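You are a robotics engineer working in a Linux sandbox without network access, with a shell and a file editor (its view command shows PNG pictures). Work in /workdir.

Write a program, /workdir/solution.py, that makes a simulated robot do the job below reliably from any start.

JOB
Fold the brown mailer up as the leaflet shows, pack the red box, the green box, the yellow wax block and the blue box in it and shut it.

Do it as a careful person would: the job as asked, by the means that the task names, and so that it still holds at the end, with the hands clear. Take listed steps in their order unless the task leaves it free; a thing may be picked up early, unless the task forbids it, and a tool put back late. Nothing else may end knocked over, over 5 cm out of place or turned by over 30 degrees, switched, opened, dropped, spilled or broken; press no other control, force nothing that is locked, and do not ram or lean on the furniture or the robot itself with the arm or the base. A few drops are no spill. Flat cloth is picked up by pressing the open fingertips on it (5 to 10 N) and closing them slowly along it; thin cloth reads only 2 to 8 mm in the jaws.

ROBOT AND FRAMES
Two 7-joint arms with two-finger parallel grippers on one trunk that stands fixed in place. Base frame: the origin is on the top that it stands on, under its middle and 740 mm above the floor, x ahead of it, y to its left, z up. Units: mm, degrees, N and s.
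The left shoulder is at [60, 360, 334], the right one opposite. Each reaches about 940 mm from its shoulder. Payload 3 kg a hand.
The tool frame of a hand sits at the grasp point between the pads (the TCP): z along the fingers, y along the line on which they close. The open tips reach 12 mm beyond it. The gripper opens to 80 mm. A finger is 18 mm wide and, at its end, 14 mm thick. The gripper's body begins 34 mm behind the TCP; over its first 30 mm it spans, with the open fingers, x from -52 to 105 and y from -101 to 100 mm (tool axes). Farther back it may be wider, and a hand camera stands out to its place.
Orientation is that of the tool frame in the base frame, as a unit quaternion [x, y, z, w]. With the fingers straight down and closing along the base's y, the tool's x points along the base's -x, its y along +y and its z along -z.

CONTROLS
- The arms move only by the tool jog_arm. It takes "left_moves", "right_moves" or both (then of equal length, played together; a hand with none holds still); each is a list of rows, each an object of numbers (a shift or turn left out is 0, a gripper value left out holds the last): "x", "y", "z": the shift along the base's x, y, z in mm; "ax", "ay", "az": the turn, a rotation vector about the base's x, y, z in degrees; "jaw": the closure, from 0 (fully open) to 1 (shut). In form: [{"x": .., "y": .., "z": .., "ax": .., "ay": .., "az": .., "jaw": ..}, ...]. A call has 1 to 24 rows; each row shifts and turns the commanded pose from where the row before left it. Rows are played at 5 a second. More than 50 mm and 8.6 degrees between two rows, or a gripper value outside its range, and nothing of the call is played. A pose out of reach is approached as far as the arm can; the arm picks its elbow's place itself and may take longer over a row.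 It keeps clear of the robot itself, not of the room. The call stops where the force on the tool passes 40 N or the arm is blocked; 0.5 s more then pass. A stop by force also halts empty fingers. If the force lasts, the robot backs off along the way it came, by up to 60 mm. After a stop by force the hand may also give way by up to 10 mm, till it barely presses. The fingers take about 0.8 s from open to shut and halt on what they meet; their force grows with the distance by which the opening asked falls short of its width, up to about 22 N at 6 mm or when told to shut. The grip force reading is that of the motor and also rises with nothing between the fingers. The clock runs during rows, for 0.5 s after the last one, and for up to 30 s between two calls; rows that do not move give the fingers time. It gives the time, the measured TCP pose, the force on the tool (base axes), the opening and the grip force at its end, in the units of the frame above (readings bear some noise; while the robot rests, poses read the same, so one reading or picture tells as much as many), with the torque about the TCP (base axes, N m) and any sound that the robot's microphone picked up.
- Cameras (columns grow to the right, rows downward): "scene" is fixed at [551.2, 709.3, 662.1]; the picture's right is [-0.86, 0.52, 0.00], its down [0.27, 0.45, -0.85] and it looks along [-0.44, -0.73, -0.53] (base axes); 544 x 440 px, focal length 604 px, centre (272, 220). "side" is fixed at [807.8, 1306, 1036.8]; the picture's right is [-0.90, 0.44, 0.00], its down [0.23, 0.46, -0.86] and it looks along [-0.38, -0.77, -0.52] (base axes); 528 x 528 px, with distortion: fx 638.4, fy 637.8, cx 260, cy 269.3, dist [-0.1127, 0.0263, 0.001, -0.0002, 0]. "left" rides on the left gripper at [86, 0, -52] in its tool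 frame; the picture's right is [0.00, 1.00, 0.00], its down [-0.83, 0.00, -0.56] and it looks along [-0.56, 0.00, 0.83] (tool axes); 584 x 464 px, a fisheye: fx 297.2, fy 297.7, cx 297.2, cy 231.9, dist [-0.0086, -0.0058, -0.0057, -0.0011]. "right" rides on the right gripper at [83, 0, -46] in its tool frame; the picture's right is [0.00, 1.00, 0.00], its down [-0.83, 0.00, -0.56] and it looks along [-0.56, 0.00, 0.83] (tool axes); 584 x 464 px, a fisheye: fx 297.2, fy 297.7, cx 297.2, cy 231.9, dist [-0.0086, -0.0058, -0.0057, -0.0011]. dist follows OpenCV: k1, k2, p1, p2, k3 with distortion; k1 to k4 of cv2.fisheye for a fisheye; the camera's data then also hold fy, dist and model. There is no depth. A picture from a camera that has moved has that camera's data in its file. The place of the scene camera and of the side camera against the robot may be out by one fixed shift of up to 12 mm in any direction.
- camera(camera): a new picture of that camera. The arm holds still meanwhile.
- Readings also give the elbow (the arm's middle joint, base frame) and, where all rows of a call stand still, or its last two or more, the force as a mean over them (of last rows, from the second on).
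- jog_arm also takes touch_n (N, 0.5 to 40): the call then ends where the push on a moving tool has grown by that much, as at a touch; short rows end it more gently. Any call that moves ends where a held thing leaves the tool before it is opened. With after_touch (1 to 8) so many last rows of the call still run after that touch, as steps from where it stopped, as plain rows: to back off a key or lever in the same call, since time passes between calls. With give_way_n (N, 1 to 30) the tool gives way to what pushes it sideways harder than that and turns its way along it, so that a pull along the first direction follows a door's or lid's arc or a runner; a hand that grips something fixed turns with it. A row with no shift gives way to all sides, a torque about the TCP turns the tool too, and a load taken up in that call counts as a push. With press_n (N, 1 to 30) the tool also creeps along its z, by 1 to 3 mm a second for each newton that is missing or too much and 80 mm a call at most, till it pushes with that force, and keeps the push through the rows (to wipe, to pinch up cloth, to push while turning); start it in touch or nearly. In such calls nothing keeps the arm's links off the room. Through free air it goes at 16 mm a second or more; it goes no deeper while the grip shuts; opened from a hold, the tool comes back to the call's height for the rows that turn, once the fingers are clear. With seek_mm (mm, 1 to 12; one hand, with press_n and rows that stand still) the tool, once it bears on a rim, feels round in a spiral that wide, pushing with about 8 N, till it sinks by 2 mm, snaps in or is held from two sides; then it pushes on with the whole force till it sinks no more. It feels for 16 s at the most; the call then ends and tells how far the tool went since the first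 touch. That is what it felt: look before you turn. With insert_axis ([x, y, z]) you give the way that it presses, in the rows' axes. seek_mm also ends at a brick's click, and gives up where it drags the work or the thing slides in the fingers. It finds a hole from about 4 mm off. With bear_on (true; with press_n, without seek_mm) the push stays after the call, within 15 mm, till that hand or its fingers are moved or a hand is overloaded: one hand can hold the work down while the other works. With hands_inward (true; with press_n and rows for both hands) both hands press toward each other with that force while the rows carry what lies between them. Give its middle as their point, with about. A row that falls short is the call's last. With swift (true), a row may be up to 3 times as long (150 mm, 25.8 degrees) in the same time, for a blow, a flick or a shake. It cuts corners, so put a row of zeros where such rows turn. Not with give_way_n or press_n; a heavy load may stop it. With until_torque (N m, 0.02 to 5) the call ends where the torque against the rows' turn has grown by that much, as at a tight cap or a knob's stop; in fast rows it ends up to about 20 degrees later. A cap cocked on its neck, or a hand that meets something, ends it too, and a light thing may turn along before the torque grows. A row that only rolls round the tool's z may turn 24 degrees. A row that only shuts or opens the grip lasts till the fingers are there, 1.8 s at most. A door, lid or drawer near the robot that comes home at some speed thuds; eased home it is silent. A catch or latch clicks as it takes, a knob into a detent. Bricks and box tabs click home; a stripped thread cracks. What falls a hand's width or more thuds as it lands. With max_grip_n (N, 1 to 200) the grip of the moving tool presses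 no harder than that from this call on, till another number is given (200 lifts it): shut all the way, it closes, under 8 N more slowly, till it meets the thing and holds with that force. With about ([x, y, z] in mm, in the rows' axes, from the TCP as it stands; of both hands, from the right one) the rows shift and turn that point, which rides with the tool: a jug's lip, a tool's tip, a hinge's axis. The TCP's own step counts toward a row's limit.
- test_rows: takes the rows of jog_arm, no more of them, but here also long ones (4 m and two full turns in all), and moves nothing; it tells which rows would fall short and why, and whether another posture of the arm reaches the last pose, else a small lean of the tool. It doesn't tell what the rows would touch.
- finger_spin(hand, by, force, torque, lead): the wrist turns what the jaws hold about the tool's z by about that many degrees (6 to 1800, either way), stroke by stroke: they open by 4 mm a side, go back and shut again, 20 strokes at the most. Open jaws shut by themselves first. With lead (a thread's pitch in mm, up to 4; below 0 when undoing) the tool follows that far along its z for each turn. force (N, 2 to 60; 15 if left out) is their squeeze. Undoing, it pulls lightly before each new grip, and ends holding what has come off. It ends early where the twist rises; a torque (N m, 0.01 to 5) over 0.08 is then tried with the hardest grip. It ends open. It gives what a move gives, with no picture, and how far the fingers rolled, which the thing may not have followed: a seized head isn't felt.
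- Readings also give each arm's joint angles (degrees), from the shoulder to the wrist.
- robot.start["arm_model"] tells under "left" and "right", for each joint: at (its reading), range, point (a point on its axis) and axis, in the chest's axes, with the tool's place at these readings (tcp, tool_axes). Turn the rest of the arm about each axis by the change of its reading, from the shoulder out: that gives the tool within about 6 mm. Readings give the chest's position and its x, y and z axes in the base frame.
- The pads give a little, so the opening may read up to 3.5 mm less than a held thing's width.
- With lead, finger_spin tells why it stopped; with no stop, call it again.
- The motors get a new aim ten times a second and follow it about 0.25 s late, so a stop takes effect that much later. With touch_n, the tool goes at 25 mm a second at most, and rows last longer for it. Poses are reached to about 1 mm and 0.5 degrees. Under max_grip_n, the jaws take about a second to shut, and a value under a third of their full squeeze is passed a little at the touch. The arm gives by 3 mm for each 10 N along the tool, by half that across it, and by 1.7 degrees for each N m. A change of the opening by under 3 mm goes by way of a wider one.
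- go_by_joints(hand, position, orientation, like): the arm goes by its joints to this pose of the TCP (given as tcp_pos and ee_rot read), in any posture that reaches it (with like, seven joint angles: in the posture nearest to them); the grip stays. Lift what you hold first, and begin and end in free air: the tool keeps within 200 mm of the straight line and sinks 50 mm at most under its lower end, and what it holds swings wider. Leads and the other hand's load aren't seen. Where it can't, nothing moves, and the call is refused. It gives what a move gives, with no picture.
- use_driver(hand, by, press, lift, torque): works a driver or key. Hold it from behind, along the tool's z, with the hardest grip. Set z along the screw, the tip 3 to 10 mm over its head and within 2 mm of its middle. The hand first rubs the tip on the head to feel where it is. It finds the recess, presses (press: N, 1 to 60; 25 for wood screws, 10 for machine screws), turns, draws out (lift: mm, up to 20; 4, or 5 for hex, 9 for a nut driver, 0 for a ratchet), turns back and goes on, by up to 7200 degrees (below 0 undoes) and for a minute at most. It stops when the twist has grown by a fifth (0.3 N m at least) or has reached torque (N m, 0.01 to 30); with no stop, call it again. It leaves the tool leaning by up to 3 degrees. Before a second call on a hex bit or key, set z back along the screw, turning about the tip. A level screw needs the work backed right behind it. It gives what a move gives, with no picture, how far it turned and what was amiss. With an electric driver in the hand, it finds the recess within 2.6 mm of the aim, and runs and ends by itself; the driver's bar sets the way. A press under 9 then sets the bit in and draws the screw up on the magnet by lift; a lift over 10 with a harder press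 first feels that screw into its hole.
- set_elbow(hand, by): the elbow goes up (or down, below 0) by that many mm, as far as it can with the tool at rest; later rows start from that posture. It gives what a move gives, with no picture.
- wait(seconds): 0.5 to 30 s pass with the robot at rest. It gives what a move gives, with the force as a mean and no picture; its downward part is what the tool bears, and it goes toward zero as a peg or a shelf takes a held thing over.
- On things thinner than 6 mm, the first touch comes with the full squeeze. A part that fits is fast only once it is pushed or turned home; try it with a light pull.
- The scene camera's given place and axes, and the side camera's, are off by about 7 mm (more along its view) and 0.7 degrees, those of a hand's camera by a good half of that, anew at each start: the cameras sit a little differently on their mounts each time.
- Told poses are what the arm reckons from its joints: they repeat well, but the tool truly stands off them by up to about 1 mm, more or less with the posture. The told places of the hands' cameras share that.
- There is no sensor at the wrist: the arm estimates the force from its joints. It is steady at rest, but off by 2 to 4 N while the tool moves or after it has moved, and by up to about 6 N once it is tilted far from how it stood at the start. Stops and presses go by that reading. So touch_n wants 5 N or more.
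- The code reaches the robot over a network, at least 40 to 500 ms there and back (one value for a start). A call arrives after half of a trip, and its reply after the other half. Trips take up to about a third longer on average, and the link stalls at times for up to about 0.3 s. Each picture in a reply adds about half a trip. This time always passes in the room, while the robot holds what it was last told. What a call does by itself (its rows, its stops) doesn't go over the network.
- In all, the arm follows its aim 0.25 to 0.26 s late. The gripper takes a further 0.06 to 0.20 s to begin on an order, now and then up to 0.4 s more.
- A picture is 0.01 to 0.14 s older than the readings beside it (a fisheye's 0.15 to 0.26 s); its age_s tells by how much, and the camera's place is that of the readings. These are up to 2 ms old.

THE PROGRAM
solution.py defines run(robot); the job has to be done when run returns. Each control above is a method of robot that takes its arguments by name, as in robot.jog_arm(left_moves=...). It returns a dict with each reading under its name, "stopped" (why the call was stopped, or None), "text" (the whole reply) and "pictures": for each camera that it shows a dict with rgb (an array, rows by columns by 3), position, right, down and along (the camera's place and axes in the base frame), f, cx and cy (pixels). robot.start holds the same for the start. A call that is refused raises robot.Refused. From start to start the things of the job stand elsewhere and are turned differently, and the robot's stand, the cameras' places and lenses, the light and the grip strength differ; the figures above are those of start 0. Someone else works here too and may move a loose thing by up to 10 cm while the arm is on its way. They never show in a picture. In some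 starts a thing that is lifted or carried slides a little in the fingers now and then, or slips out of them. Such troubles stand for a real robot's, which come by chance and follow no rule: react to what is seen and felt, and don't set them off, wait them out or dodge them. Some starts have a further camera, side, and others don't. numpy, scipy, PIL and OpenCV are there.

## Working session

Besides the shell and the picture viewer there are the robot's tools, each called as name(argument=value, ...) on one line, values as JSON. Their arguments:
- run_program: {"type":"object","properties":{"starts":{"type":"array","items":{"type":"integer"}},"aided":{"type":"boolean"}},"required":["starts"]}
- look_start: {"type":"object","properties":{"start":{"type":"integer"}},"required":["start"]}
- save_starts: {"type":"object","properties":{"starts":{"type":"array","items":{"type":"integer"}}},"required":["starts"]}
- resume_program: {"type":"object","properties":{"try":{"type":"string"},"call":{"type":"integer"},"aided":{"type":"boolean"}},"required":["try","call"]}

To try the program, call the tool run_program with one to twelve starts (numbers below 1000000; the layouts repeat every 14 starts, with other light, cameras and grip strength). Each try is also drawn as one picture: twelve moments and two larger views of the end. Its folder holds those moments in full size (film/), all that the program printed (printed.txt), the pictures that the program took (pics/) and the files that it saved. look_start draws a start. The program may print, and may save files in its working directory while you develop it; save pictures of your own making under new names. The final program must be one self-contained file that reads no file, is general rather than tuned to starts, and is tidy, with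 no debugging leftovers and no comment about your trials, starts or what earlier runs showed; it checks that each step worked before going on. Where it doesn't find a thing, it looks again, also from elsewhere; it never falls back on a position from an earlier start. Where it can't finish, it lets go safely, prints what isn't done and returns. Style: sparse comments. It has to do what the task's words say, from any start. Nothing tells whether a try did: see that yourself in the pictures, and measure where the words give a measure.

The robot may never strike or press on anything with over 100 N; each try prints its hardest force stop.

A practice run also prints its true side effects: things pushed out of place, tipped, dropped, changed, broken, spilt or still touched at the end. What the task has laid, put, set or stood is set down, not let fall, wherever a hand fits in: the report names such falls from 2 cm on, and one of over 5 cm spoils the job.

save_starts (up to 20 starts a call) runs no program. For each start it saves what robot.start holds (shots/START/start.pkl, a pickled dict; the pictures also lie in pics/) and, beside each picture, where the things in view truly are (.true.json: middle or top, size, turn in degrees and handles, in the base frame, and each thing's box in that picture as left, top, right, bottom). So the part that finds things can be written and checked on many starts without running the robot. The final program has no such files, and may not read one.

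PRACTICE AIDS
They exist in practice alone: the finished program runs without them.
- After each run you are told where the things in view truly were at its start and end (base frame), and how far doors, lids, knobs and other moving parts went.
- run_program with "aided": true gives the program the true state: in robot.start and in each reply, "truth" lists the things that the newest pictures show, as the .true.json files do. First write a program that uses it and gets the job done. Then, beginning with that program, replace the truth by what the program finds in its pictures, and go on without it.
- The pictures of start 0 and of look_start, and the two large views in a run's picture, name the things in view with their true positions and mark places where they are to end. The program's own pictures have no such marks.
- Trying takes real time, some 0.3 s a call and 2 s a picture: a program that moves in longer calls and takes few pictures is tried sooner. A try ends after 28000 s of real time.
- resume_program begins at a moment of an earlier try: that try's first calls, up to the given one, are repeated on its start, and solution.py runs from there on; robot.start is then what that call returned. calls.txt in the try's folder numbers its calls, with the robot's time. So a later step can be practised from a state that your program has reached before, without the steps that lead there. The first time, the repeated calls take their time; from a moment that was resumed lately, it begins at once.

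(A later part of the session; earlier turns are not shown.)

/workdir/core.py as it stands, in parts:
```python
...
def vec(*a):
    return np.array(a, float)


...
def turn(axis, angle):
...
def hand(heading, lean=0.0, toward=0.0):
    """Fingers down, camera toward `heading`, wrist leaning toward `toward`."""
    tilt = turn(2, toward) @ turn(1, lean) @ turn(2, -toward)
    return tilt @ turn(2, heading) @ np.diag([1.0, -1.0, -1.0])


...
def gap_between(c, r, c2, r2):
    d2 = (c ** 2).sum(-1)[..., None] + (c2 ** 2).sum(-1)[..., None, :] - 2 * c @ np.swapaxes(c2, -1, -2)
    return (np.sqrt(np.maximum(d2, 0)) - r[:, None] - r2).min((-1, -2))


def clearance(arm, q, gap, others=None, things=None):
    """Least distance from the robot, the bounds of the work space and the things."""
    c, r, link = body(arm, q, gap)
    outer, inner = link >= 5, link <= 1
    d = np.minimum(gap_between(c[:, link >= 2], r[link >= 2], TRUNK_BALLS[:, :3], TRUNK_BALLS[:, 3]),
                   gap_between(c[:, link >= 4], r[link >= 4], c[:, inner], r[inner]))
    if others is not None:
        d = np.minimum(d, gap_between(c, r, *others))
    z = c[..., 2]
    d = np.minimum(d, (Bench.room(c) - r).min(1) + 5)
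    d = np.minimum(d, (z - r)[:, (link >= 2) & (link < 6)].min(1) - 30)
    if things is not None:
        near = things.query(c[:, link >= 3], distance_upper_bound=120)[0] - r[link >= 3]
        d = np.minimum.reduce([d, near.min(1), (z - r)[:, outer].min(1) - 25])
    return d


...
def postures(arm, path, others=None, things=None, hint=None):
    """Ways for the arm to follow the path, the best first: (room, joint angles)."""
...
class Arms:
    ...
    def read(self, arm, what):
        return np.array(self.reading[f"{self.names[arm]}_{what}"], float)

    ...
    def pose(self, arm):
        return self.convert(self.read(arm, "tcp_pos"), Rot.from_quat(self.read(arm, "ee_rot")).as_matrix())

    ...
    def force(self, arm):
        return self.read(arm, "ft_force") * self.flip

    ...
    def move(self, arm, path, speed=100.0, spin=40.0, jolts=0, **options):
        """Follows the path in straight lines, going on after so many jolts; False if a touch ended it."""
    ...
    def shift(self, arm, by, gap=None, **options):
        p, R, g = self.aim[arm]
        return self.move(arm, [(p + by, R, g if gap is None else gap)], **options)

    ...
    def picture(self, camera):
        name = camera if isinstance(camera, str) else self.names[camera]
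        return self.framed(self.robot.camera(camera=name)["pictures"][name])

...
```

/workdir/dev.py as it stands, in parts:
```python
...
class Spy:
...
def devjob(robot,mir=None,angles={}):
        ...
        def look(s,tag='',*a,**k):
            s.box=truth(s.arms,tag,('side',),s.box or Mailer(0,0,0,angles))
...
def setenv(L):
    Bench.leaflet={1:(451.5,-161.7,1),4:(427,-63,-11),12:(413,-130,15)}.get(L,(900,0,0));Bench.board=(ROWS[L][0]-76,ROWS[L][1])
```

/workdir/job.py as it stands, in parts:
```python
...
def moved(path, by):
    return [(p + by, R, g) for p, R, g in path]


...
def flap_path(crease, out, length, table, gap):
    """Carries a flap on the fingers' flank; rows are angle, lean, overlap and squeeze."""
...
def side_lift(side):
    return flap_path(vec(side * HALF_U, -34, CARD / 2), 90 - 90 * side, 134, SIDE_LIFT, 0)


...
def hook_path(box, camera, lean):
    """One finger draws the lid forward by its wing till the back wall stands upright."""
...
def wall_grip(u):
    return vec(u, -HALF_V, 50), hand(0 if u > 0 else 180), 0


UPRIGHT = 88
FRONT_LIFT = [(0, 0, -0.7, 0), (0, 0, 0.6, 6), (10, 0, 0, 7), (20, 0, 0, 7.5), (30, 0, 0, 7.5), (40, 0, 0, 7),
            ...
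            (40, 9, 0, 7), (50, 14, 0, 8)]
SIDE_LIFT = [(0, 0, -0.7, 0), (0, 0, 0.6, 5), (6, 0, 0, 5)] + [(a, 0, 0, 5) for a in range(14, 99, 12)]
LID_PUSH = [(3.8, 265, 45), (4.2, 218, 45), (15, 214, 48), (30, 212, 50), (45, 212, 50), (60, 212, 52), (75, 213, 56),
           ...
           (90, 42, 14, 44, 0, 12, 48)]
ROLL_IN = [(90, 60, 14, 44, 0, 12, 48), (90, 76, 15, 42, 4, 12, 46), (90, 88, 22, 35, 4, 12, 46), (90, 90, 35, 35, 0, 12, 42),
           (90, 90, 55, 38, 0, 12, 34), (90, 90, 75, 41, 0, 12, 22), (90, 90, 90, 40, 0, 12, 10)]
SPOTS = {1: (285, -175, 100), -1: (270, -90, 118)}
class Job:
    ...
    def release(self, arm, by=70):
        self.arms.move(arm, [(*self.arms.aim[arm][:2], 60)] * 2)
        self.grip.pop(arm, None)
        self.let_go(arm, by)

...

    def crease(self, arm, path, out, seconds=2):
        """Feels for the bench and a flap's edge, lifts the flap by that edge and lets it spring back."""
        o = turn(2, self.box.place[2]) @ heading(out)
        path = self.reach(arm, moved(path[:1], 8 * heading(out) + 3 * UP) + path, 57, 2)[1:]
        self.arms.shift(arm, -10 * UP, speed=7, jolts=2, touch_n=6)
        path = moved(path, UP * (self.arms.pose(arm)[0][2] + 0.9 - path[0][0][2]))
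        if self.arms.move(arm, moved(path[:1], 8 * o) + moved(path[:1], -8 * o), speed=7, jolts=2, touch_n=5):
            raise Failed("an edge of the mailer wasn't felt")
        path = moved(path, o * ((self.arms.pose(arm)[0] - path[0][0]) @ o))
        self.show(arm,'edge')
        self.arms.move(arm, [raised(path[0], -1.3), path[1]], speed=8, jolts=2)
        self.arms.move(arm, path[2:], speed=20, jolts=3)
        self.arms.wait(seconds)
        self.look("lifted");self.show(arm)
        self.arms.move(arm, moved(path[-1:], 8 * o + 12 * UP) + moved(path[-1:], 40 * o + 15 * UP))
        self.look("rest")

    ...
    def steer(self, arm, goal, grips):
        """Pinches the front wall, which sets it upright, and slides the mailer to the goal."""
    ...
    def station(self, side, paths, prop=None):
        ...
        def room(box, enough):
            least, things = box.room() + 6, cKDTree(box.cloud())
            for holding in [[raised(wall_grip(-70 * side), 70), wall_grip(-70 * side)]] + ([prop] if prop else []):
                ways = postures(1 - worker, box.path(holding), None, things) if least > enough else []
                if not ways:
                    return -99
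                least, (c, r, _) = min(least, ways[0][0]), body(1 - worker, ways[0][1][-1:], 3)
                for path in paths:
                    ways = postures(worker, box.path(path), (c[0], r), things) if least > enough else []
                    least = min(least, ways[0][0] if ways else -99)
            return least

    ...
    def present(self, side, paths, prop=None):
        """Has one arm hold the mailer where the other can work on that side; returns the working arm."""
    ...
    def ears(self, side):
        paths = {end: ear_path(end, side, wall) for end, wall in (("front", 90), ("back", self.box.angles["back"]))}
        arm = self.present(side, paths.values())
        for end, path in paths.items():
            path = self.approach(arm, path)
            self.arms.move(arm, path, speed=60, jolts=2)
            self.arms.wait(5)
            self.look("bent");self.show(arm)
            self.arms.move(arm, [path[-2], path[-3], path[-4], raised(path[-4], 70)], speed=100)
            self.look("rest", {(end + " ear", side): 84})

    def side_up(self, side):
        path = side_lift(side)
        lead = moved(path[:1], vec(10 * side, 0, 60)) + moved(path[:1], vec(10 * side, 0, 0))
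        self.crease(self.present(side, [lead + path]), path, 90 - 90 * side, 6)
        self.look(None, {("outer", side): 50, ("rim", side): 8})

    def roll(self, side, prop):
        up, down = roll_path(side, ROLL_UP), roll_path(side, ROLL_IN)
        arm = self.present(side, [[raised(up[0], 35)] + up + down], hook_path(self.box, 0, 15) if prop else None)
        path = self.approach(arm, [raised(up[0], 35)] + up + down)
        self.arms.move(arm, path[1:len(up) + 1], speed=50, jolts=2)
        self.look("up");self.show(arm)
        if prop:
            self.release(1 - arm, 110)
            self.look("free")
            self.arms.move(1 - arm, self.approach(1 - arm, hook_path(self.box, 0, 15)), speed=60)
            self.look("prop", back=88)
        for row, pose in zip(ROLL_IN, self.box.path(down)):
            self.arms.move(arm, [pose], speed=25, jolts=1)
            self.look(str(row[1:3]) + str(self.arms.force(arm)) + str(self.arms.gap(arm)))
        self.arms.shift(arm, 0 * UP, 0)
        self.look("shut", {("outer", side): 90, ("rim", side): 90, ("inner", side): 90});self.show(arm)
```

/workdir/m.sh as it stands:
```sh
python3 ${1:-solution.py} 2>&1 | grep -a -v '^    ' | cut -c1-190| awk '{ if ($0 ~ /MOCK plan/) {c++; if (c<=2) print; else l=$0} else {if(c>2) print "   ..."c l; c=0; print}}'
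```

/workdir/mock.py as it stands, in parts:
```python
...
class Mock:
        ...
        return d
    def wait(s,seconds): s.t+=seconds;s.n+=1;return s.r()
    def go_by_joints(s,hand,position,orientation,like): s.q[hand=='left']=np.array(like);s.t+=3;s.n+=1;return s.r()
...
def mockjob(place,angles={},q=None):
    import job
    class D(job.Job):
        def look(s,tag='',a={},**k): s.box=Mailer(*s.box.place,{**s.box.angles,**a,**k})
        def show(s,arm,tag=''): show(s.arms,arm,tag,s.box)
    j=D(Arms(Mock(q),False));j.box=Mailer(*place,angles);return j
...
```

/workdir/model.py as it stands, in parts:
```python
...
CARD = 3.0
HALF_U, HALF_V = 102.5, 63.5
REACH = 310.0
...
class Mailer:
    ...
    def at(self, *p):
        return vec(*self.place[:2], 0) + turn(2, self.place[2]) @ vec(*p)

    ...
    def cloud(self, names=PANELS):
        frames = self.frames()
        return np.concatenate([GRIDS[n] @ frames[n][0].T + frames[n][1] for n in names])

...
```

```bash
cd /workdir && cut -c1-220 runs/049_start0/printed.txt | head -70; ls runs/049_start0/pics | tail -20
```

```text
#1 start [ 142. -195.   87.]  
#11  [ 220. -172.   88.]  
#17  [ 239. -165.   89.]  
#27 edge N t 47.0 [  -0.5 -136.4    8.4] err [0. 0. 0.] F [1.8 1.1 0.7] q [ 26  22   1 157 -19   1  47] gap 70.0
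#31 lifted [ 236. -167.   88.]  front=46
#31  N t 55.0 [   3.4 -117.8   51.9] err [ 3.7 -0.8  1.8] F [11.2 -3.8  3.5] q [ 19  10  10 163 -14   6  44] gap 69.2
#33 rest [ 236. -167.   88.]  front=22
#38 bent [ 235. -168.   87.]  front=145 fe+=-25 fe-=-24
#38  N t 79.7 [-53.9 -36.2  38.9] err [2.1 0.4 2.7] F [6.6 3.2 8.4] q [  0  11  25 163  16  35  12] gap 69.6
#38  F t 79.7 [80.6 10.8 16.4] err [-2.2 -1.4  0. ] F [-4.6  3.2 19.6] q [ 65  28   1 137 -49  15 -68] gap 80.0
#42 rest [ 235. -167.   88.]  front=87 fe+=-11 fe-=-8
#50 steered [ 226. -130.  222.]  front=90 fe+=-11 fe-=-8
#63 edge N t 123.4 [-25.2 318.    7.7] err [0. 0. 0.] F [ 2.2 -0.6  0.6] q [  2  23   0 153   2   4  48] gap 40.0
#69 lifted [ 225. -130.  222.]  front=83 back=26 lid=28 tuck=6 fe+=-11 fe-=-8
#69  N t 140.5 [-25.8 232.2 183.9] err [ 1.3 -1.3 -0.5] F [ 1.3 -0.8 -2.6] q [  8 -15   0 159  16  45  44] gap 40.0
#71 rest [ 225. -130.  222.]  front=83 back=7 fe+=-11 fe-=-8
#76 up [ 225. -131.  222.]  front=83 back=84 lid=26 tuck=2 fe+=-11 fe-=-8
#80 bent [ 224. -130.  222.]  front=83 back=137 lid=-29 fe+=-11 be+=-5 fe-=-8 be-=-5
#80  N t 182.6 [-25.8  45.9  40.3] err [ 4.1 -3.4  3.5] F [ 6.1 -7.8 11.4] q [ 11  23   8 152  63  59   7] gap 40.0
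#80  F t 182.6 [-16.  -39.4  16.4] err [-0.9 -0.1  0. ] F [-1.1  3.6 16.6] q [ 65  29  -1 139 -63   3  78] gap 79.8
#83 rest [ 224. -130.  222.]  front=83 back=76 lid=-11 fe+=-11 fe-=-8
#90 steered [ 246. -125.  190.]  front=90 back=72 lid=-12 fe+=-11 fe-=-8
station 1 (np.float64(16.64958847899382), array([ 300., -175.,  100.])) 7
#94 steered [ 301. -175.  100.]  front=90 back=71 lid=-12 fe+=-11 fe-=-8
#97 released [ 301. -175.  100.]  front=87 back=71 lid=-12 fe+=-11 fe-=-8
#103 steered [ 299. -175.  100.]  front=90 back=70 lid=-12 fe+=-11 fe-=-8
#107 bent [ 300. -175.  100.]  front=90 back=69 fe+=146 fe-=-8
#107  F t 239.2 [110.8 -25.9  41.9] err [ 0.4  0.2 -0.1] F [-0.7  0.8  0.9] q [  59   24    0  138    0   18 -110] gap 59.6
#109 rest [ 299. -175.  100.]  front=90 fe+=85 fe-=-8
  !posture off 110 [  74.   10.   -3.  153.   93.   20. -185.] [69.7, 9.8, 1.9, 153.0, 93.4, 19.4, -185.6]
  ! 112 jog_arm ['the left forearm leant on something, up to 6 N']
#114 bent [ 299. -175.  100.]  front=90 back=70 fe+=85 be+=139 fe-=-8
#114  F t 257.2 [106.8  31.5  41.9] err [-0.1  0.2  0. ] F [-0.2  1.   1.6] q [  88   24  -16  140   53   14 -147] gap 60.0
#116 rest [ 299. -175.  100.]  front=90 fe+=85 be+=81 fe-=-8
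station 1 (np.float64(14.66155824473745), array([ 285., -190.,  106.])) 13
#120 steered [ 284. -190.  106.]  front=90 back=69 fe+=85 be+=81 fe-=-8
  !posture off 121 [  56.    5.    1.  164.   -1.   11. -196.] [48.3, 5.1, 8.5, 164.1, -4.2, 10.9, -193.2]
#126 edge F t 276.8 [245.7 -33.8  12.5] err [0. 0. 0.] F [0.7 0.6 1.8] q [  55   20    0  160  -11    0 -188] gap 0.0
#132 lifted [ 285. -190.  106.]  front=90 back=69 fe+=85 be+=81 fe-=-8
#132  F t 298.3 [ 96.6 -34.  142.6] err [0.7 1.3 0.8] F [0.1 0.7 1.2] q [  49   11   14  137   -5   33 -188] gap 0.0
#134 rest [ 285. -190.  106.]  front=90 back=69 fe+=85 be+=81 fe-=-8
station -1 (np.float64(11.326321788781215), array([ 270., -105.,  136.])) 135
#139 steered [ 269. -104.  136.]  front=90 back=68 lid=-14 fe+=85 be+=81 fe-=-8
#142 released [ 269. -105.  136.]  front=87 back=68 lid=-14 fe+=85 fe-=-8
  !posture off 144 [ 59.   5.   1. 152.  -0.  22.  17.] [51.4, 5.4, 9.1, 152.4, -1.9, 22.2, 18.1]
#148 steered [ 269. -105.  136.]  front=90 back=68 lid=-14 fe+=85 be+=81 fe-=-8
#152 bent [ 269. -104.  136.]  front=90 back=69 fe+=85 be+=81 fe-=144
#152  N t 339.3 [-111.5  -24.9   42.3] err [-0.3 -0.9  0.3] F [0.5 0.2 0.1] q [  17   14   10  160  -21    7 -178] gap 59.7
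#154 rest [ 269. -105.  136.]  front=90 fe+=85 be+=81 fe-=84
#160 bent [ 268. -105.  136.]  front=89 back=72 fe+=85 fe-=84 be-=140
#160  N t 357.9 [-107.2   30.6   41.7] err [ 0.1  0.1 -0.2] F [2.  1.5 0.9] q [ -32   17   48  165  -34   13 -177] gap 60.3
#162 rest [ 269. -105.  136.]  front=90 fe+=85 be+=80 fe-=84 be-=81
station -1 (np.float64(13.454572158502756), array([ 270., -120.,  130.])) 87
  !posture off 163 [ -85.    7.  104.  150.  -24.   26. -187.] [-80.2, 9.8, 99.3, 149.7, -29.1, 27.6, -183.4]
#167 steered [ 269. -119.  130.]  front=90 back=70 fe+=85 be+=80 fe-=84 be-=81
#173 edge N t 384.7 [-244.9  -33.4    7.1] err [0. 0. 0.] F [0.9 0.5 0.2] q [ 14  24  -2 152   6   4  56] gap 0.0
#179 lifted [ 268. -118.  130.]  front=90 fe+=85 be+=80 fe-=90 be-=90 outer-=90 rim-=12 inner-=7
#179  N t 406.4 [-96.1 -34.4 135.4] err [ 0.4 -0.  -0.2] F [ 2.1  0.4 -0.7] q [ 27  -9   6 165   4  24  80] gap 0.0
#181 rest [ 268. -118.  130.]  front=90 fe+=85 be+=80 fe-=86 be-=81 outer-=48 rim-=6
station -1 (np.float64(10.057951863782264), array([ 285., -120.,  130.])) 158
#186 steered [ 284. -119.  130.]  front=89 back=69 fe+=85 be+=80 fe-=86 outer-=48
#190 up [ 283. -119.  130.]  front=90 fe+=85 be+=80 fe-=90 be-=98 outer-=90 rim-=45 inner-=13
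#190  N t 427.6 [-99.6  -3.7 107.4] err [ 0.2  0.5 -0.4] F [ 4.1 -1.8  2.1] q [  24   -2    7  160   -3   34 -187] gap 47.4
#193 free [ 283. -118.  130.]  front=90 back=69 lid=-14 fe+=85 fe-=90 be-=97 outer-=90 rim-=45 inner-=12
  !posture off 195 [105.  -4. -21. 149.  23.  29.  15.] [99.4, -4.3, -15.2, 148.7, 23.9, 29.0, 13.8]
#198 prop [ 282. -118.  129.]  front=90 lid=-12 be+=80 fe-=90 be-=90 outer-=90 rim-=46 inner-=11
#200 (60, 14)[3.3 0.4 3. ]47.7 [ 281. -116.  129.]  front=90 back=85 be+=80 fe-=90 be-=90 outer-=90 rim-=64 inner-=11
#202 (76, 15)[ 4.  -1.3  6.3]47.1 [ 281. -116.  129.] z2 tilt1 front=89 back=85 lid=-11 be+=80 fe-=90 outer-=90 rim-=80 inner-=9
#204 (88, 22)[ 0.1  0.6 19.9]46.8 [ 278. -117.  128.] z5 tilt8 front=88 back=84 lid=-15 be+=80 fe-=89 outer-=86 rim-=90 inner-=9
#206 (90, 35)[ 2.3 -0.8 27.2]43.5 [ 279. -117.  127.] z6 tilt11 front=88 back=85 lid=-22 be+=80 wing+=-5 fe-=89 outer-=87 rim-=90 inner-=16
229_side.json
229_side.png
234_side.json
234_side.png
236_side.json
236_side.png
239_side.json
239_side.png
241_side.json
241_side.png
243_side.json
243_side.png
246_side.json
246_side.png
248_side.json
248_side.png
250_side.json
250_side.png
252_side.json
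252_side.png
```

View /workdir/runs/049_start0/film.png

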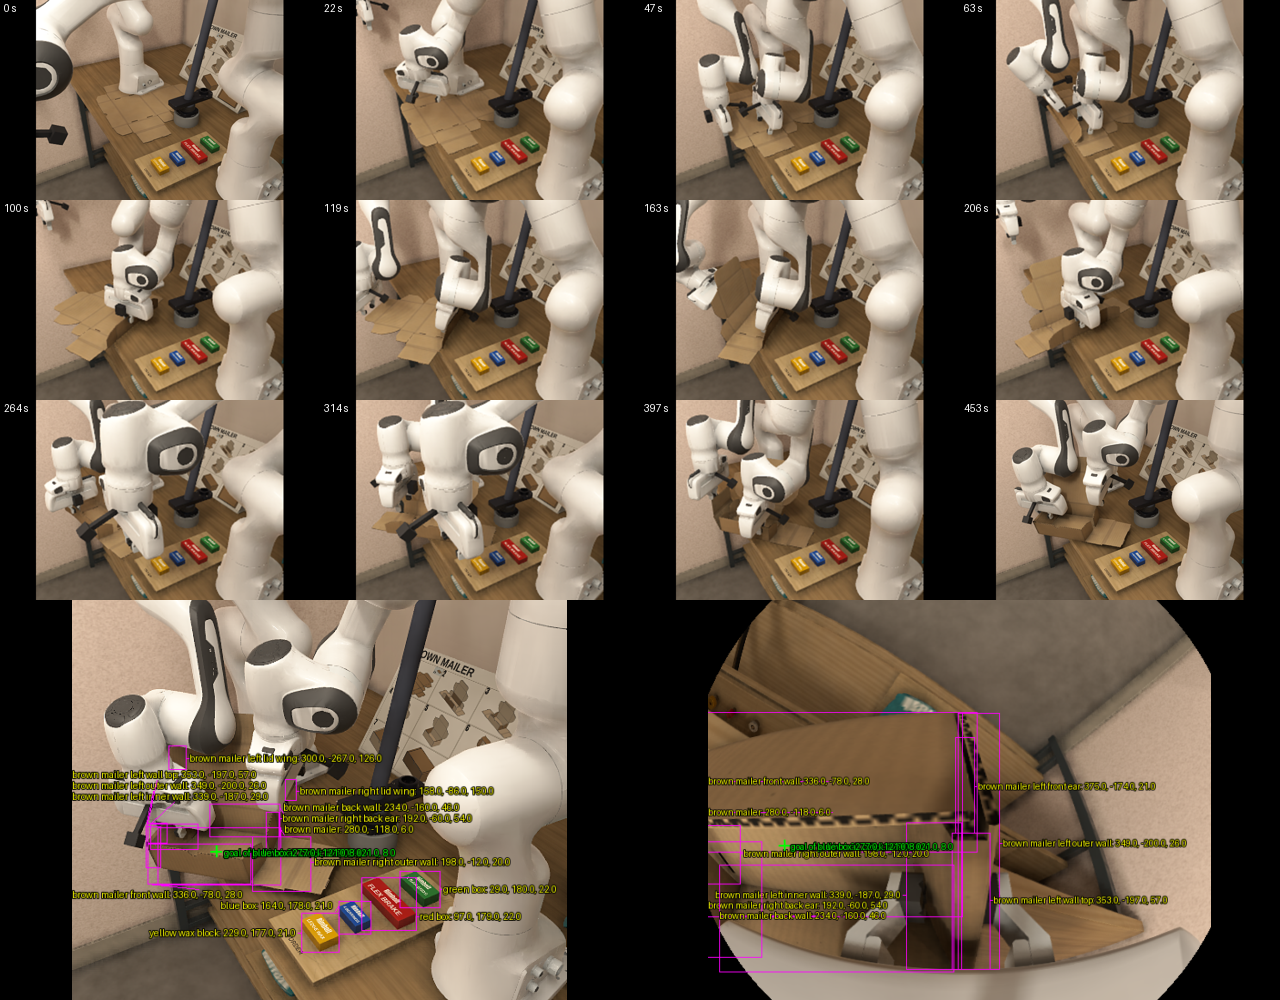

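```bash
cd /workdir && cat mont.py && cd runs/049_start0 && tail -32 calls.txt | cut -c1-150 && cd ../.. && python3 mont.py v/a.png 2 20,90,280,330 2.5 runs/049_start0/pics/{239,241,243,245,246,248}_side.png 2>&1 | tail -1; ls runs/049_start0/pics | tail -24 | grep png
```

```text
import sys,cv2,numpy as np
# mont.py out cols x0,y0,x1,y1 scale files...
out,cols,box,sc=sys.argv[1],int(sys.argv[2]),sys.argv[3],float(sys.argv[4]);ims=[]
for f in sys.argv[5:]:
    a=cv2.imread(f)
    if box!='-': x0,y0,x1,y1=map(int,box.split(','));a=a[y0:y1,x0:x1]
    ims.append(cv2.resize(a,None,fx=sc,fy=sc,interpolation=cv2.INTER_AREA if sc<1 else cv2.INTER_CUBIC))
h,w=max(a.shape[0] for a in ims),max(a.shape[1] for a in ims);S=np.zeros((h*((len(ims)+cols-1)//cols),w*cols,3),np.uint8)
for i,a in enumerate(ims): S[i//cols*h:i//cols*h+a.shape[0],i%cols*w:i%cols*w+a.shape[1]]=a
cv2.imwrite(out,S)
184 418.9 s jog_arm
185 419.9 s jog_arm
186 420.0 s camera
187 421.8 s go_by_joints
188 423.0 s jog_arm
189 427.6 s jog_arm
190 427.7 s camera
191 429.7 s jog_arm
192 431.2 s jog_arm
193 431.3 s camera
194 432.9 s go_by_joints
195 434.4 s go_by_joints
196 435.6 s jog_arm
197 439.0 s jog_arm
198 439.1 s camera
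199 440.5 s jog_arm
200 440.5 s camera
201 442.4 s jog_arm
202 442.4 s camera
203 443.9 s jog_arm
204 443.9 s camera
205 445.5 s jog_arm
206 445.5 s camera
207 446.9 s jog_arm
208 449.0 s jog_arm
209 449.1 s camera
210 450.3 s jog_arm
211 450.4 s camera
212 451.7 s jog_arm
213 451.8 s camera
214 452.6 s jog_arm
215 452.6 s camera
TypeError: 'NoneType' object is not subscriptable
222_side.png
226_side.png
229_side.png
234_side.png
236_side.png
239_side.png
241_side.png
243_side.png
246_side.png
248_side.png
250_side.png
252_side.png
```

```bash
cd /workdir && python3 mont.py v/a.png 3 20,90,280,330 2 runs/049_start0/pics/{236,239,241,243,246,252}_side.png
```

```text
(no output)
```

View /workdir/v/a.png

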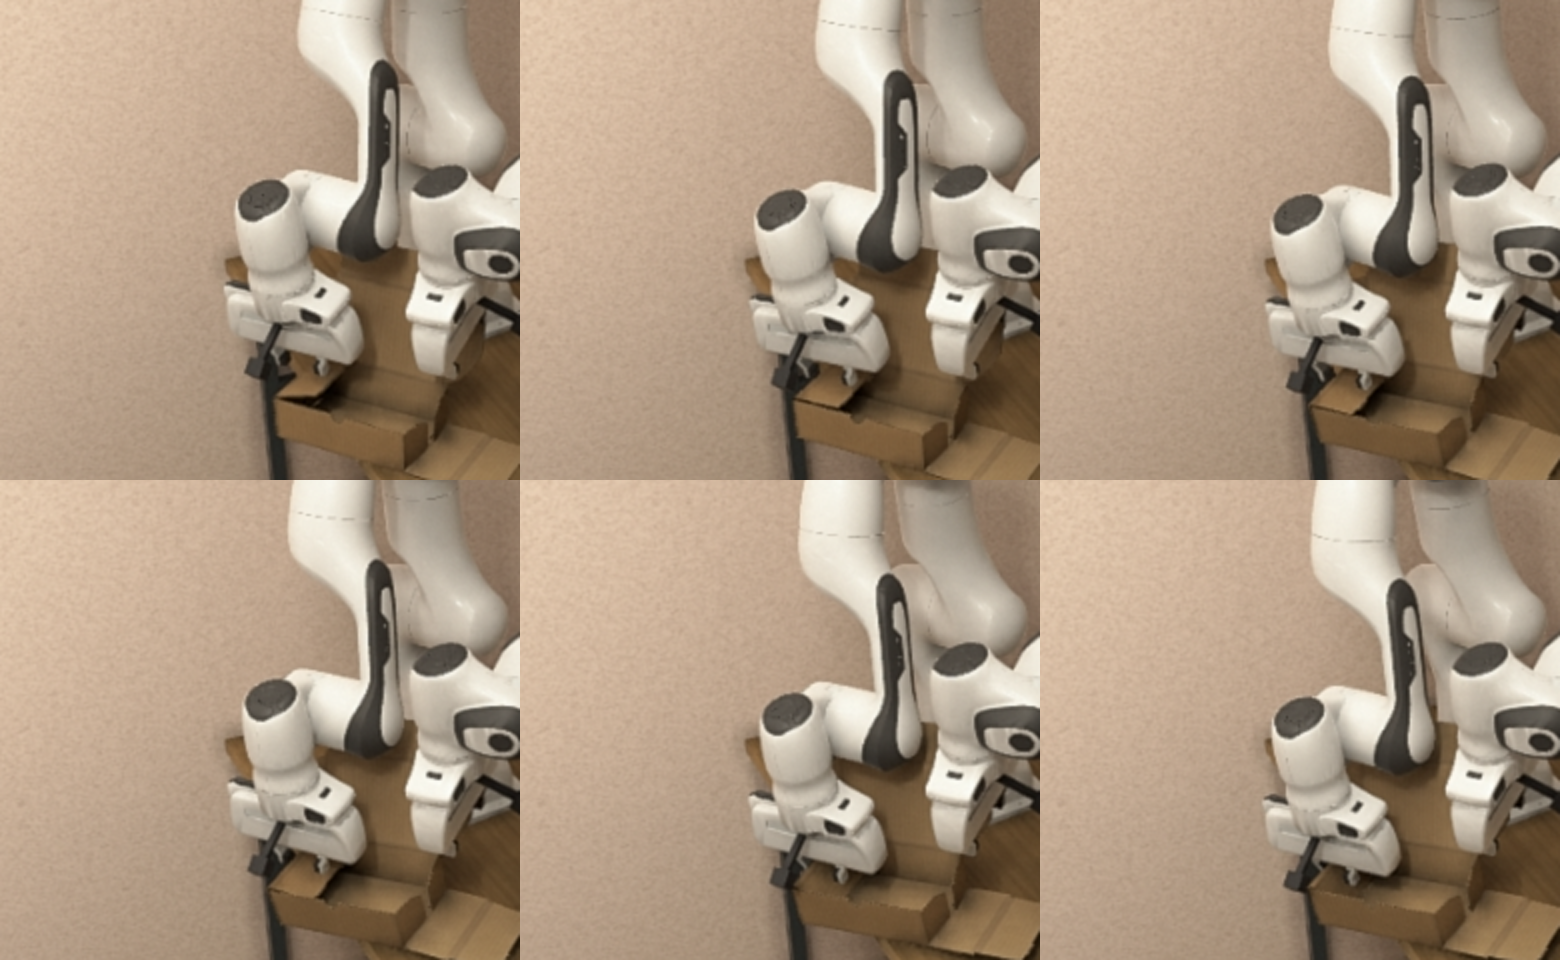

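```bash
cd /workdir
python3 - <<'E'
s=open('job.py').read()
s=s.replace("return vec(u, -HALF_V, 50), hand(0 if u > 0 else 180), 0","return vec(u, -HALF_V - 3.4, 50), hand(0 if u > 0 else 180, 90 - HELD, -90), 0")
s=s.replace("UPRIGHT = 88","UPRIGHT, HELD = 89, 86")
s=s.replace("front=90","front=HELD").replace('("front", 90)','("front", HELD)')
s=s.replace("flap_path(vec(side * HALF_U, -34, CARD / 2), 90","flap_path(vec(side * HALF_U, -34, 9), 90")
s=s.replace("SIDE_LIFT = [(0, 0, -0.7, 0), (0, 0, 0.6, 5), (6, 0, 0, 5)] + [(a, 0, 0, 5) for a in range(14, 99, 12)]",
"SIDE_LIFT = [(2, 0, 8, 0), (2, 0, 8, 5), (7, 0, 8, 5)] + [(a, 0, 8, 5) for a in range(14, 99, 12)]")
s=s.replace('''    def crease(self, arm, path, out, seconds=2):''','''    def crease(self, arm, path, out, seconds=2, flat=True):''')
s=s.replace('''        self.arms.shift(arm, -10 * UP, speed=7, jolts=2, touch_n=6)
        path = moved(path, UP * (self.arms.pose(arm)[0][2] + 0.9 - path[0][0][2]))
''','''        if flat:
            self.arms.shift(arm, -10 * UP, speed=7, jolts=2, touch_n=6)
            path = moved(path, UP * (self.arms.pose(arm)[0][2] + 0.9 - path[0][0][2]))
''')
s=s.replace('''        self.crease(self.present(side, [lead + path]), path, 90 - 90 * side, 6)
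''','''        arm = self.present(side, [lead + path])
        heel = vec(-side * (HALF_U if self.box.angles["outer", -side] > 10 else 236), 0, 0)
        (p, R, g), tilt = self.grip[1 - arm], turn(1, -side * np.degrees(12 / (236 + abs(heel[0]))))
        level = self.arms.aim[1 - arm]
        self.arms.move(1 - arm, self.box.path([(heel + tilt @ (p - heel), tilt @ R, g)]))
        self.crease(arm, path, 90 - 90 * side, 6, flat=False)
        self.arms.move(1 - arm, [level], speed=15)
''')
s=s.replace('''            least, things = box.room() + 6, cKDTree(box.cloud())
''','''            least, things = box.room() + 6, cKDTree(box.cloud())
            if prop is not None:
                least = min(least, REACH + 8 - box.at(side * HALF_U, 0, 0)[0])
''')
s=s.replace("hook_path(self.box, 0, 15) if prop else None","hook_path(self.box, 0, 15) if prop else []")
s=s.replace('''ROLL_IN = [(90, 60, 14, 44, 0, 12, 48), (90, 76, 15, 42, 4, 12, 46), (90, 88, 22, 35, 4, 12, 46), (90, 90, 35, 35, 0, 12, 42),
           (90, 90, 55, 38, 0, 12, 34), (90, 90, 75, 41, 0, 12, 22), (90, 90, 90, 40, 0, 12, 10)]''',
'''ROLL_IN = [(90, 60, 14, 44, 0, 12, 48), (90, 76, 13, 44, 0, 12, 46), (90, 88, 22, 34, 0, 12, 46), (90, 90, 35, 34, 0, 12, 42),
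           (90, 85, 60, 34, 0, 12, 31), (90, 72, 92, 34, 0, 12, 19), (90, 70, 110, 34, 0, 12, 9)]''')
s=s.replace('''            self.look(str(row[1:3])''','''            self.arms.picture(arm)
            self.look(str(row[1:3])''')
s+='''        self.arms.picture(arm)
        for k in range(4):
            self.arms.shift(arm, -3 * UP, speed=7, max_grip_n=8, jolts=1)
            self.look("down" + str(self.arms.force(arm)) + str(self.arms.gap(arm)))
            if self.arms.force(arm)[2] > 22: break
        self.arms.picture(arm)
        self.arms.move(arm, [self.arms.aim[arm]] * 3, max_grip_n=200)
        self.look("hard" + str(self.arms.force(arm)) + str(self.arms.gap(arm)))
        self.release(arm)
        self.look("released")
        self.arms.picture(arm)
'''
open('job.py','w').write(s)
E
cp solution.py s_all.py
cat > solution.py <<'E'
import sys;sys.path.insert(0,'/workdir')
from dev import *
from job import *
def work(j):
    A=j.arms
    A.aim[NEAR]=(*A.aim[NEAR][:2],0);j.grip[NEAR]=wall_grip(-70)
    j.steer(NEAR,j.box.place+(0,.5,0),[])
    j.side_up(1)
    j.ears(-1);j.side_up(-1)
    j.roll(-1,True)
def run(robot):
    try: work(devjob(robot,False,{'lid':-12}))
    except Failed as e: print('FAILED',e)
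if __name__=='__main__':
    from mock import *
    setenv(0)
    M=Mailer(284,-190,106)
    j=mockjob((284,-190,106),{'front':90,'back':69,'lid':-12,('front ear',1):85,('back ear',1):81},[postures(NEAR,M.path([wall_grip(-70)]))[0][1][0],[10,-39,1,164,0,55,-169]]);t=time.time()
    try: work(j)
    except Failed as e: print('FAILED',e)
    print(j.arms.reading['t'],j.arms.robot.n,time.time()-t)
E
export OMP_NUM_THREADS=1; ./m.sh
```

```text
station 1 (np.float64(15.476412567619903), array([ 285., -190.,   94.])) 12
  MOCK plan F [370. 300. 270.] room 30 [  10  -39    1  164    0   55 -169] [  10  -39    1  164    0   55 -169] 2 {}
  MOCK plan F [312. -92. 141.] room 13 [  15    9   31  158  -19   15 -202] [  20   17   40  134  -19   35 -192] 15 {'other': (13, 14)}
#10 edge F t 16.4 [248.3 -34.   16.2] err [0. 0. 0.] F [0. 0. 0.] q [  29   22   13  153  -41    7 -184] gap 2.0
#15  F t 37.8 [ 99. -34. 141.] err [-0.1  0.  -0. ] F [0. 0. 0.] q [  22   16   38  134  -17   34 -193] gap 2.0
station -1 (np.float64(12.19102552261046), array([285., -75., 130.])) 75
  MOCK plan F [370. 300. 270.] room 30 [  10  -39    1  164    0   55 -169] [  10  -39    1  164    0   55 -169] 2 {}
  MOCK plan N [ 370. -480.  270.] room 30 [   2  -38  -24  161  -18   55 -187] [   2  -38  -24  161  -18   55 -187] 2 {}
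   ...4  MOCK plan N [ 376. -143.   42.] room 30 [  21   13    6  145   -3   22 -190] [  29   15    4  157   -7    8 -181] 10 {}
#30  N t 74.8 [-110.4  -26.4   42. ] err [-0.1 -0.   0. ] F [0. 0. 0.] q [  29   15    4  157   -7    8 -181] gap 60.0
  MOCK plan N [ 329. -177.   42.] room 12 [ -50   12   60  157   -2   41 -203] [ -18   15   42  164  -19   12 -178] 12 {}
  MOCK route 2 0.0 [44.8 23.2]
#36  N t 94.8 [-106.5   31.6   41.9] err [-0.1 -0.1  0.1] F [0. 0. 0.] q [ -18   15   41  164  -18   11 -178] gap 60.0
station -1 (np.float64(21.553460453638436), array([285., -75., 130.])) 0
  MOCK plan N [ 373. -127.  141.] room 28 [ 16  12  -1 150   0  17  65] [ 30  -4   7 158   1  26  86] 15 {}
#43 edge N t 106.8 [-248.1  -33.9   16.2] err [0. 0. 0.] F [0. 0. 0.] q [ 16  23   0 148   1   8  65] gap 2.0
#48  N t 128.2 [-98.8 -33.9 141. ] err [-0.  -0.1 -0. ] F [0. 0. 0.] q [ 29  -4   8 158   1  26  85] gap 2.0
station -1 (np.float64(15.024534571106813), array([285., -90., 100.])) 141
  MOCK plan N [ 370. -480.  270.] room 30 [   2  -38  -24  161  -18   55 -187] [   2  -38  -24  161  -18   55 -187] 2 {}
  MOCK plan N [ 305. -187.   45.] room 15 [  57  -35  -62  171  -46   46 -150] [ 155  -14 -130  165  -22   20 -143] 16 {'self': (18, 2), 'other': (15, 11), 'slack': (3, 0)}
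#56  N t 145.8 [-99.2  -2.5 107.8] err [-0. -0.  0.] F [0. 0. 0.] q [  94  -17  -69  166  -22   34 -142] gap 48.0
  MOCK plan F [210.  34. 145.] room 26 [ 71 -20   2 162  24  42 -25] [ 67  -8  -5 160  24  35 -39] 7 {}
  MOCK route 3 0.0 [19.8 35. ]
Traceback (most recent call last):
  File "/workdir/solution.py", line 19, in <module>
  File "/workdir/solution.py", line 10, in work
  File "/workdir/job.py", line 329, in roll
  File "/workdir/core.py", line 393, in picture
AttributeError: 'Mock' object has no attribute 'camera'
```

resume_program(try="049_start0", call=120, aided=true)

```text
start 0: the program ran to its end; ended at 302 s after 19 calls; force stops 0; side effects: mailer front is still touched; mailer left dust is still touched; mailer right inner is still touched; picture: runs/050_start0/film.png
truly, at the start (base frame, mm): brown mailer middle [142.0, -195.0, 2.0], turned 87.0 degrees; red box middle [97.0, 179.0, 22.0], turned 89.0 degrees; brown mailer inside top [138.0, -195.0, 3.0], turned 87.0 degrees; green box middle [29.0, 179.0, 22.0], turned 89.0 degrees; yellow wax block middle [229.0, 177.0, 21.0], turned 89.0 degrees; blue box middle [164.0, 178.0, 21.0], turned 89.0 degrees
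truly, at the end (base frame, mm): brown mailer middle [282.0, -193.0, 4.0], turned 95.0 degrees; red box middle [97.0, 179.0, 22.0], turned 89.0 degrees; brown mailer inside top [278.0, -193.0, 5.0], turned 95.0 degrees; green box middle [29.0, 179.0, 22.0], turned 89.0 degrees; yellow wax block middle [229.0, 177.0, 21.0], turned 89.0 degrees; blue box middle [164.0, 178.0, 21.0], turned 89.0 degrees; brown mailer right inner wall middle [271.0, -95.0, 104.0], turned to 5.0 degrees (shut 90.0, open 0.0); brown mailer left front ear middle [362.0, -315.0, 35.0], turned to -8.3 degrees (shut 90.0, open 0.0); brown mailer front wall middle [348.0, -187.0, 37.0], turned to 84.1 degrees (shut 90.0, open 0.0); brown mailer right wall top middle [272.0, -90.0, 70.0], turned to 5.5 degrees (shut 90.0, open 0.0); brown mailer left outer wall middle [293.0, -327.0, 4.0], turned to 0.7 degrees (shut 90.0, open 0.0); brown mailer right front ear middle [311.0, -90.0, 38.0], turned to 89.5 degrees (shut 90.0, open 0.0); brown mailer right outer wall middle [273.0, -89.0, 36.0], turned to 89.5 degrees (shut 90.0, open 0.0); brown mailer left wall top middle [295.0, -362.0, 4.0], turned to 0.1 degrees (shut 90.0, open 0.0); brown mailer right back ear middle [228.0, -96.0, 39.0], turned to 89.4 degrees (shut 90.0, open 0.0); brown mailer left back ear middle [219.0, -327.0, 30.0], turned to -0.9 degrees (shut 90.0, open 0.0)
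truly, parts that move: brown mailer left front ear turns from 90 (shut) to 0 (open) degrees: -0 at the start, -23.5 to 0.1 on the way, -8.3 at the end; brown mailer left inner wall turns from 90 (shut) to 0 (open) degrees: 0 at the start, 0 to 0 on the way, 0 at the end; brown mailer left wall top turns from 90 (shut) to 0 (open) degrees: 0 at the start, 0 to 0.1 on the way, 0.1 at the end; brown mailer left outer wall turns from 90 (shut) to 0 (open) degrees: 0 at the start, 0 to 1.7 on the way, 0.7 at the end; brown mailer front wall turns from 90 (shut) to 0 (open) degrees: 0 at the start, -0.4 to 145.4 on the way, 84.1 at the end; brown mailer back wall turns from 90 (shut) to 0 (open) degrees: -0 at the start, -0 to 137.1 on the way, 74 at the end; brown mailer right outer wall turns from 90 (shut) to 0 (open) degrees: 0 at the start, 0 to 90.1 on the way, 89.5 at the end; brown mailer right front ear turns from 90 (shut) to 0 (open) degrees: -0 at the start, -25.3 to 146 on the way, 89.5 at the end
#1 start [ 284. -190.  106.]  front=90 back=69 fe+=85 be+=81 fe-=-8
#3 steered [ 282. -189.  106.]  front=86 back=69 fe+=85 be+=81 fe-=-8
station 1 (np.float64(15.476412567619903), array([ 285., -190.,   94.])) 12
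#6 steered [ 284. -190.   94.]  front=86 back=72 lid=-14 fe+=85 fe-=-8
#12 edge F t 280.4 [245.1 -33.6  15.5] err [0. 0. 0.] F [-0.7  0.2  0.3] q [  23   24   18  151  -50    9 -177] gap 0.0
#18 lifted [ 282. -192.   94.] z4 tilt2 front=84 fe+=90 be+=90 outer+=90 rim+=8 inner+=7 fe-=-8
#18  F t 301.5 [ 98.  -36.6 141.8] err [0.5 0.4 0.8] F [0.4 1.1 0.4] q [  13   19   47  133  -23   36 -189] gap 0.0
  ! 19 jog_arm ['left hand out of reach, approached as far as the arm can: row 1 (row 1: the arm would meet the other arm; short by 6.0 mm and 0.0 degrees)']
FAILED the left arm fell short
```

```bash
cd /workdir && python3 - <<'E'
s=open('job.py').read()
s=s.replace("    return flap_path(vec(side * HALF_U, -34, 9), 90 - 90 * side, 134, SIDE_LIFT, 0)",
"    path = flap_path(vec(side * HALF_U, -34, 9), 90 - 90 * side, 134, SIDE_LIFT, 0)\n    return [(p, R @ turn(2, 180), g) for p, R, g in path]")
open('job.py','w').write(s)
s=open('mock.py').read()
s=s.replace("    def wait(s,seconds)","    def camera(s,camera): return {'pictures':{camera:dict.fromkeys(('position','right','down','along'),(0,0,0))}}\n    def wait(s,seconds)")
open('mock.py','w').write(s)
E
export OMP_NUM_THREADS=1; ./m.sh
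```

```text
station 1 (np.float64(15.441028579227591), array([ 285., -190.,  100.])) 3
  MOCK plan F [370. 300. 270.] room 30 [  10  -39    1  164    0   55 -169] [  10  -39    1  164    0   55 -169] 2 {}
  MOCK plan F [302. -89. 141.] room 8 [ 54   6   0 162   0  12 -26] [ 59  12   3 135  -1  33 -18] 15 {'other': (8, 14)}
#10 edge F t 16.2 [248.2 -34.   16.2] err [0. 0. 0.] F [0. 0. 0.] q [ 54  20   0 158   0   2 -25] gap 2.0
#15  F t 37.6 [ 98.9 -34.  141. ] err [-0.  0.  0.] F [0. 0. 0.] q [ 59  11   3 136  -1  33 -18] gap 2.0
station -1 (np.float64(12.19102552261046), array([285., -75., 130.])) 75
  MOCK plan F [370. 300. 270.] room 30 [  10  -39    1  164    0   55 -169] [  10  -39    1  164    0   55 -169] 2 {}
  MOCK plan N [ 370. -480.  270.] room 30 [   2  -38  -24  161  -18   55 -187] [   2  -38  -24  161  -18   55 -187] 2 {}
   ...4  MOCK plan N [ 376. -143.   42.] room 30 [  21   13    6  145   -3   22 -190] [  29   15    4  157   -7    8 -181] 10 {}
#30  N t 74.2 [-110.4  -26.4   42. ] err [-0.1 -0.   0. ] F [0. 0. 0.] q [  29   15    4  157   -7    8 -181] gap 60.0
  MOCK plan N [ 329. -177.   42.] room 12 [ -50   12   60  157   -2   41 -203] [ -18   15   42  164  -19   12 -178] 12 {}
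  MOCK route 2 0.0 [44.8 23.2]
#36  N t 94.2 [-106.5   31.6   41.9] err [-0.1 -0.1  0.1] F [0. 0. 0.] q [ -18   15   41  164  -18   11 -178] gap 60.0
station -1 (np.float64(30.0), array([285., -75., 130.])) 0
  MOCK plan N [ 373. -127.  141.] room 30 [  14   12    1  150   -1   17 -114] [ 27  -5  10 158   2  26 -95] 15 {}
#43 edge N t 106.2 [-248.1  -33.9   16.2] err [0. 0. 0.] F [0. 0. 0.] q [  15   23    1  148   -2    8 -113] gap 2.0
#48  N t 127.6 [-98.8 -33.9 141. ] err [-0.  -0.1 -0. ] F [0. 0. 0.] q [ 26  -5  11 158   2  26 -95] gap 2.0
station -1 (np.float64(15.024534571106813), array([285., -90., 100.])) 141
  MOCK plan N [ 370. -480.  270.] room 30 [   2  -38  -24  161  -18   55 -187] [   2  -38  -24  161  -18   55 -187] 2 {}
  MOCK plan N [ 305. -187.   45.] room 15 [  57  -35  -62  171  -46   46 -150] [ 155  -14 -130  165  -22   20 -143] 16 {'self': (18, 2), 'other': (15, 11), 'slack': (3, 0)}
#56  N t 145.2 [-99.2  -2.5 107.8] err [-0. -0.  0.] F [0. 0. 0.] q [  94  -17  -69  166  -22   34 -142] gap 48.0
  MOCK plan F [210.  34. 145.] room 26 [ 71 -20   2 162  24  42 -25] [ 67  -8  -5 160  24  35 -39] 7 {}
  MOCK route 3 0.0 [19.8 35. ]
#71  N t 172.2 [-99.4  -1.8  45.4] err [-0.6 -0.5  0.2] F [0. 0. 0.] q [ 154  -14 -129  165  -23   20 -142] gap 2.0
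182.2 78 15.014052391052246
```

```bash
cd /workdir && python3 - <<'E'
s=open('job.py').read()
s=s.replace("return vec(u, -HALF_V - 3.4, 50), hand(0 if u > 0 else 180, 90 - HELD, -90), 0","return vec(u, -HALF_V - 3.4, 50), turn(0, 90 - HELD) @ hand(0 if u > 0 else 180, u / 8, 0), 0")
s=s.replace("[(a, 0, 8, 5) for a in range(14, 99, 12)]","[(a, a / 10, 8, 5) for a in range(14, 99, 12)]")
open('job.py','w').write(s)
s=open('core.py').read()
s=s.replace("d = np.minimum(d, gap_between(c, r, *others))","d = np.minimum(d, gap_between(c, r + 8 * (link < 6), *others))")
open('core.py','w').write(s)
E
export OMP_NUM_THREADS=1; ./m.sh
```

```text
station 1 (np.float64(17.610656863457194), array([ 285., -190.,   94.])) 12
  MOCK plan F [370. 300. 270.] room 30 [  10  -39    1  164    0   55 -169] [  10  -39    1  164    0   55 -169] 2 {}
  MOCK plan F [312. -90. 139.] room 16 [ 56   7  -5 159   3  14 -37] [ 58  11   3 140  10  20 -35] 15 {}
#10 edge F t 16.4 [248.2 -33.9  16.2] err [0. 0. 0.] F [0. 0. 0.] q [ 54  21  -1 155   7   4 -40] gap 2.0
#15  F t 37.8 [100.8 -34.  139.3] err [-0.  0.  0.] F [0. 0. 0.] q [ 57  11   3 141  10  20 -35] gap 2.0
station -1 (np.float64(12.19102552261046), array([285., -75., 130.])) 75
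  MOCK plan F [370. 300. 270.] room 30 [  10  -39    1  164    0   55 -169] [  10  -39    1  164    0   55 -169] 2 {}
  MOCK plan N [ 370. -480.  270.] room 30 [   2  -38  -24  161  -18   55 -187] [   2  -38  -24  161  -18   55 -187] 2 {}
   ...4  MOCK plan N [ 376. -143.   42.] room 30 [  21   13    6  145   -3   22 -190] [  29   15    4  157   -7    8 -181] 10 {}
#30  N t 74.8 [-110.4  -26.4   42. ] err [-0.1 -0.   0. ] F [0. 0. 0.] q [  29   15    4  157   -7    8 -181] gap 60.0
  MOCK plan N [ 329. -177.   42.] room 12 [ -50   12   60  157   -2   41 -203] [ -18   15   42  164  -19   12 -178] 12 {}
  MOCK route 2 0.0 [44.8 23.2]
#36  N t 94.8 [-106.5   31.6   41.9] err [-0.1 -0.1  0.1] F [0. 0. 0.] q [ -18   15   41  164  -18   11 -178] gap 60.0
station -1 (np.float64(30.0), array([285., -75., 130.])) 0
  MOCK plan N [ 374. -128.  139.] room 30 [  14   12    1  150   -1   17 -114] [  17   -4   18  157   23   30 -114] 15 {}
#43 edge N t 106.8 [-248.1  -33.9   16.2] err [0. 0. 0.] F [0. 0. 0.] q [  15   23    1  148   -2    8 -113] gap 2.0
#48  N t 128.2 [-100.7  -34.   139.3] err [-0. -0. -0.] F [0. 0. 0.] q [  18   -4   17  157   22   30 -115] gap 2.0
station -1 (np.float64(15.024534571106813), array([285., -90., 100.])) 141
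  MOCK plan N [ 370. -480.  270.] room 30 [   2  -38  -24  161  -18   55 -187] [   2  -38  -24  161  -18   55 -187] 2 {}
  MOCK plan N [ 305. -187.   45.] room 15 [  57  -35  -62  171  -46   46 -150] [ 155  -14 -130  165  -22   20 -143] 16 {'self': (18, 2), 'slack': (3, 0)}
#56  N t 145.8 [-99.2  -2.5 107.8] err [-0. -0.  0.] F [0. 0. 0.] q [  94  -17  -69  166  -22   34 -142] gap 48.0
  MOCK plan F [210.  34. 145.] room 26 [ 71 -20   2 162  24  42 -25] [ 67  -8  -5 160  24  35 -39] 7 {}
  MOCK route 2 0.0 [28.1 35. ]
#70  N t 169.8 [-99.4  -1.8  45.4] err [-0.6 -0.5  0.2] F [0. 0. 0.] q [ 154  -14 -129  165  -23   20 -142] gap 2.0
179.8 77 16.15014910697937
```

```bash
cd /workdir && python3 - <<'E'
s=open('solution.py').read()
s=s.replace("    j.steer(NEAR,j.box.place+(0,.5,0),[])\n","    j.release(NEAR);j.look('rel')\n")
open('solution.py','w').write(s)
E
```

```text
(no output)
```

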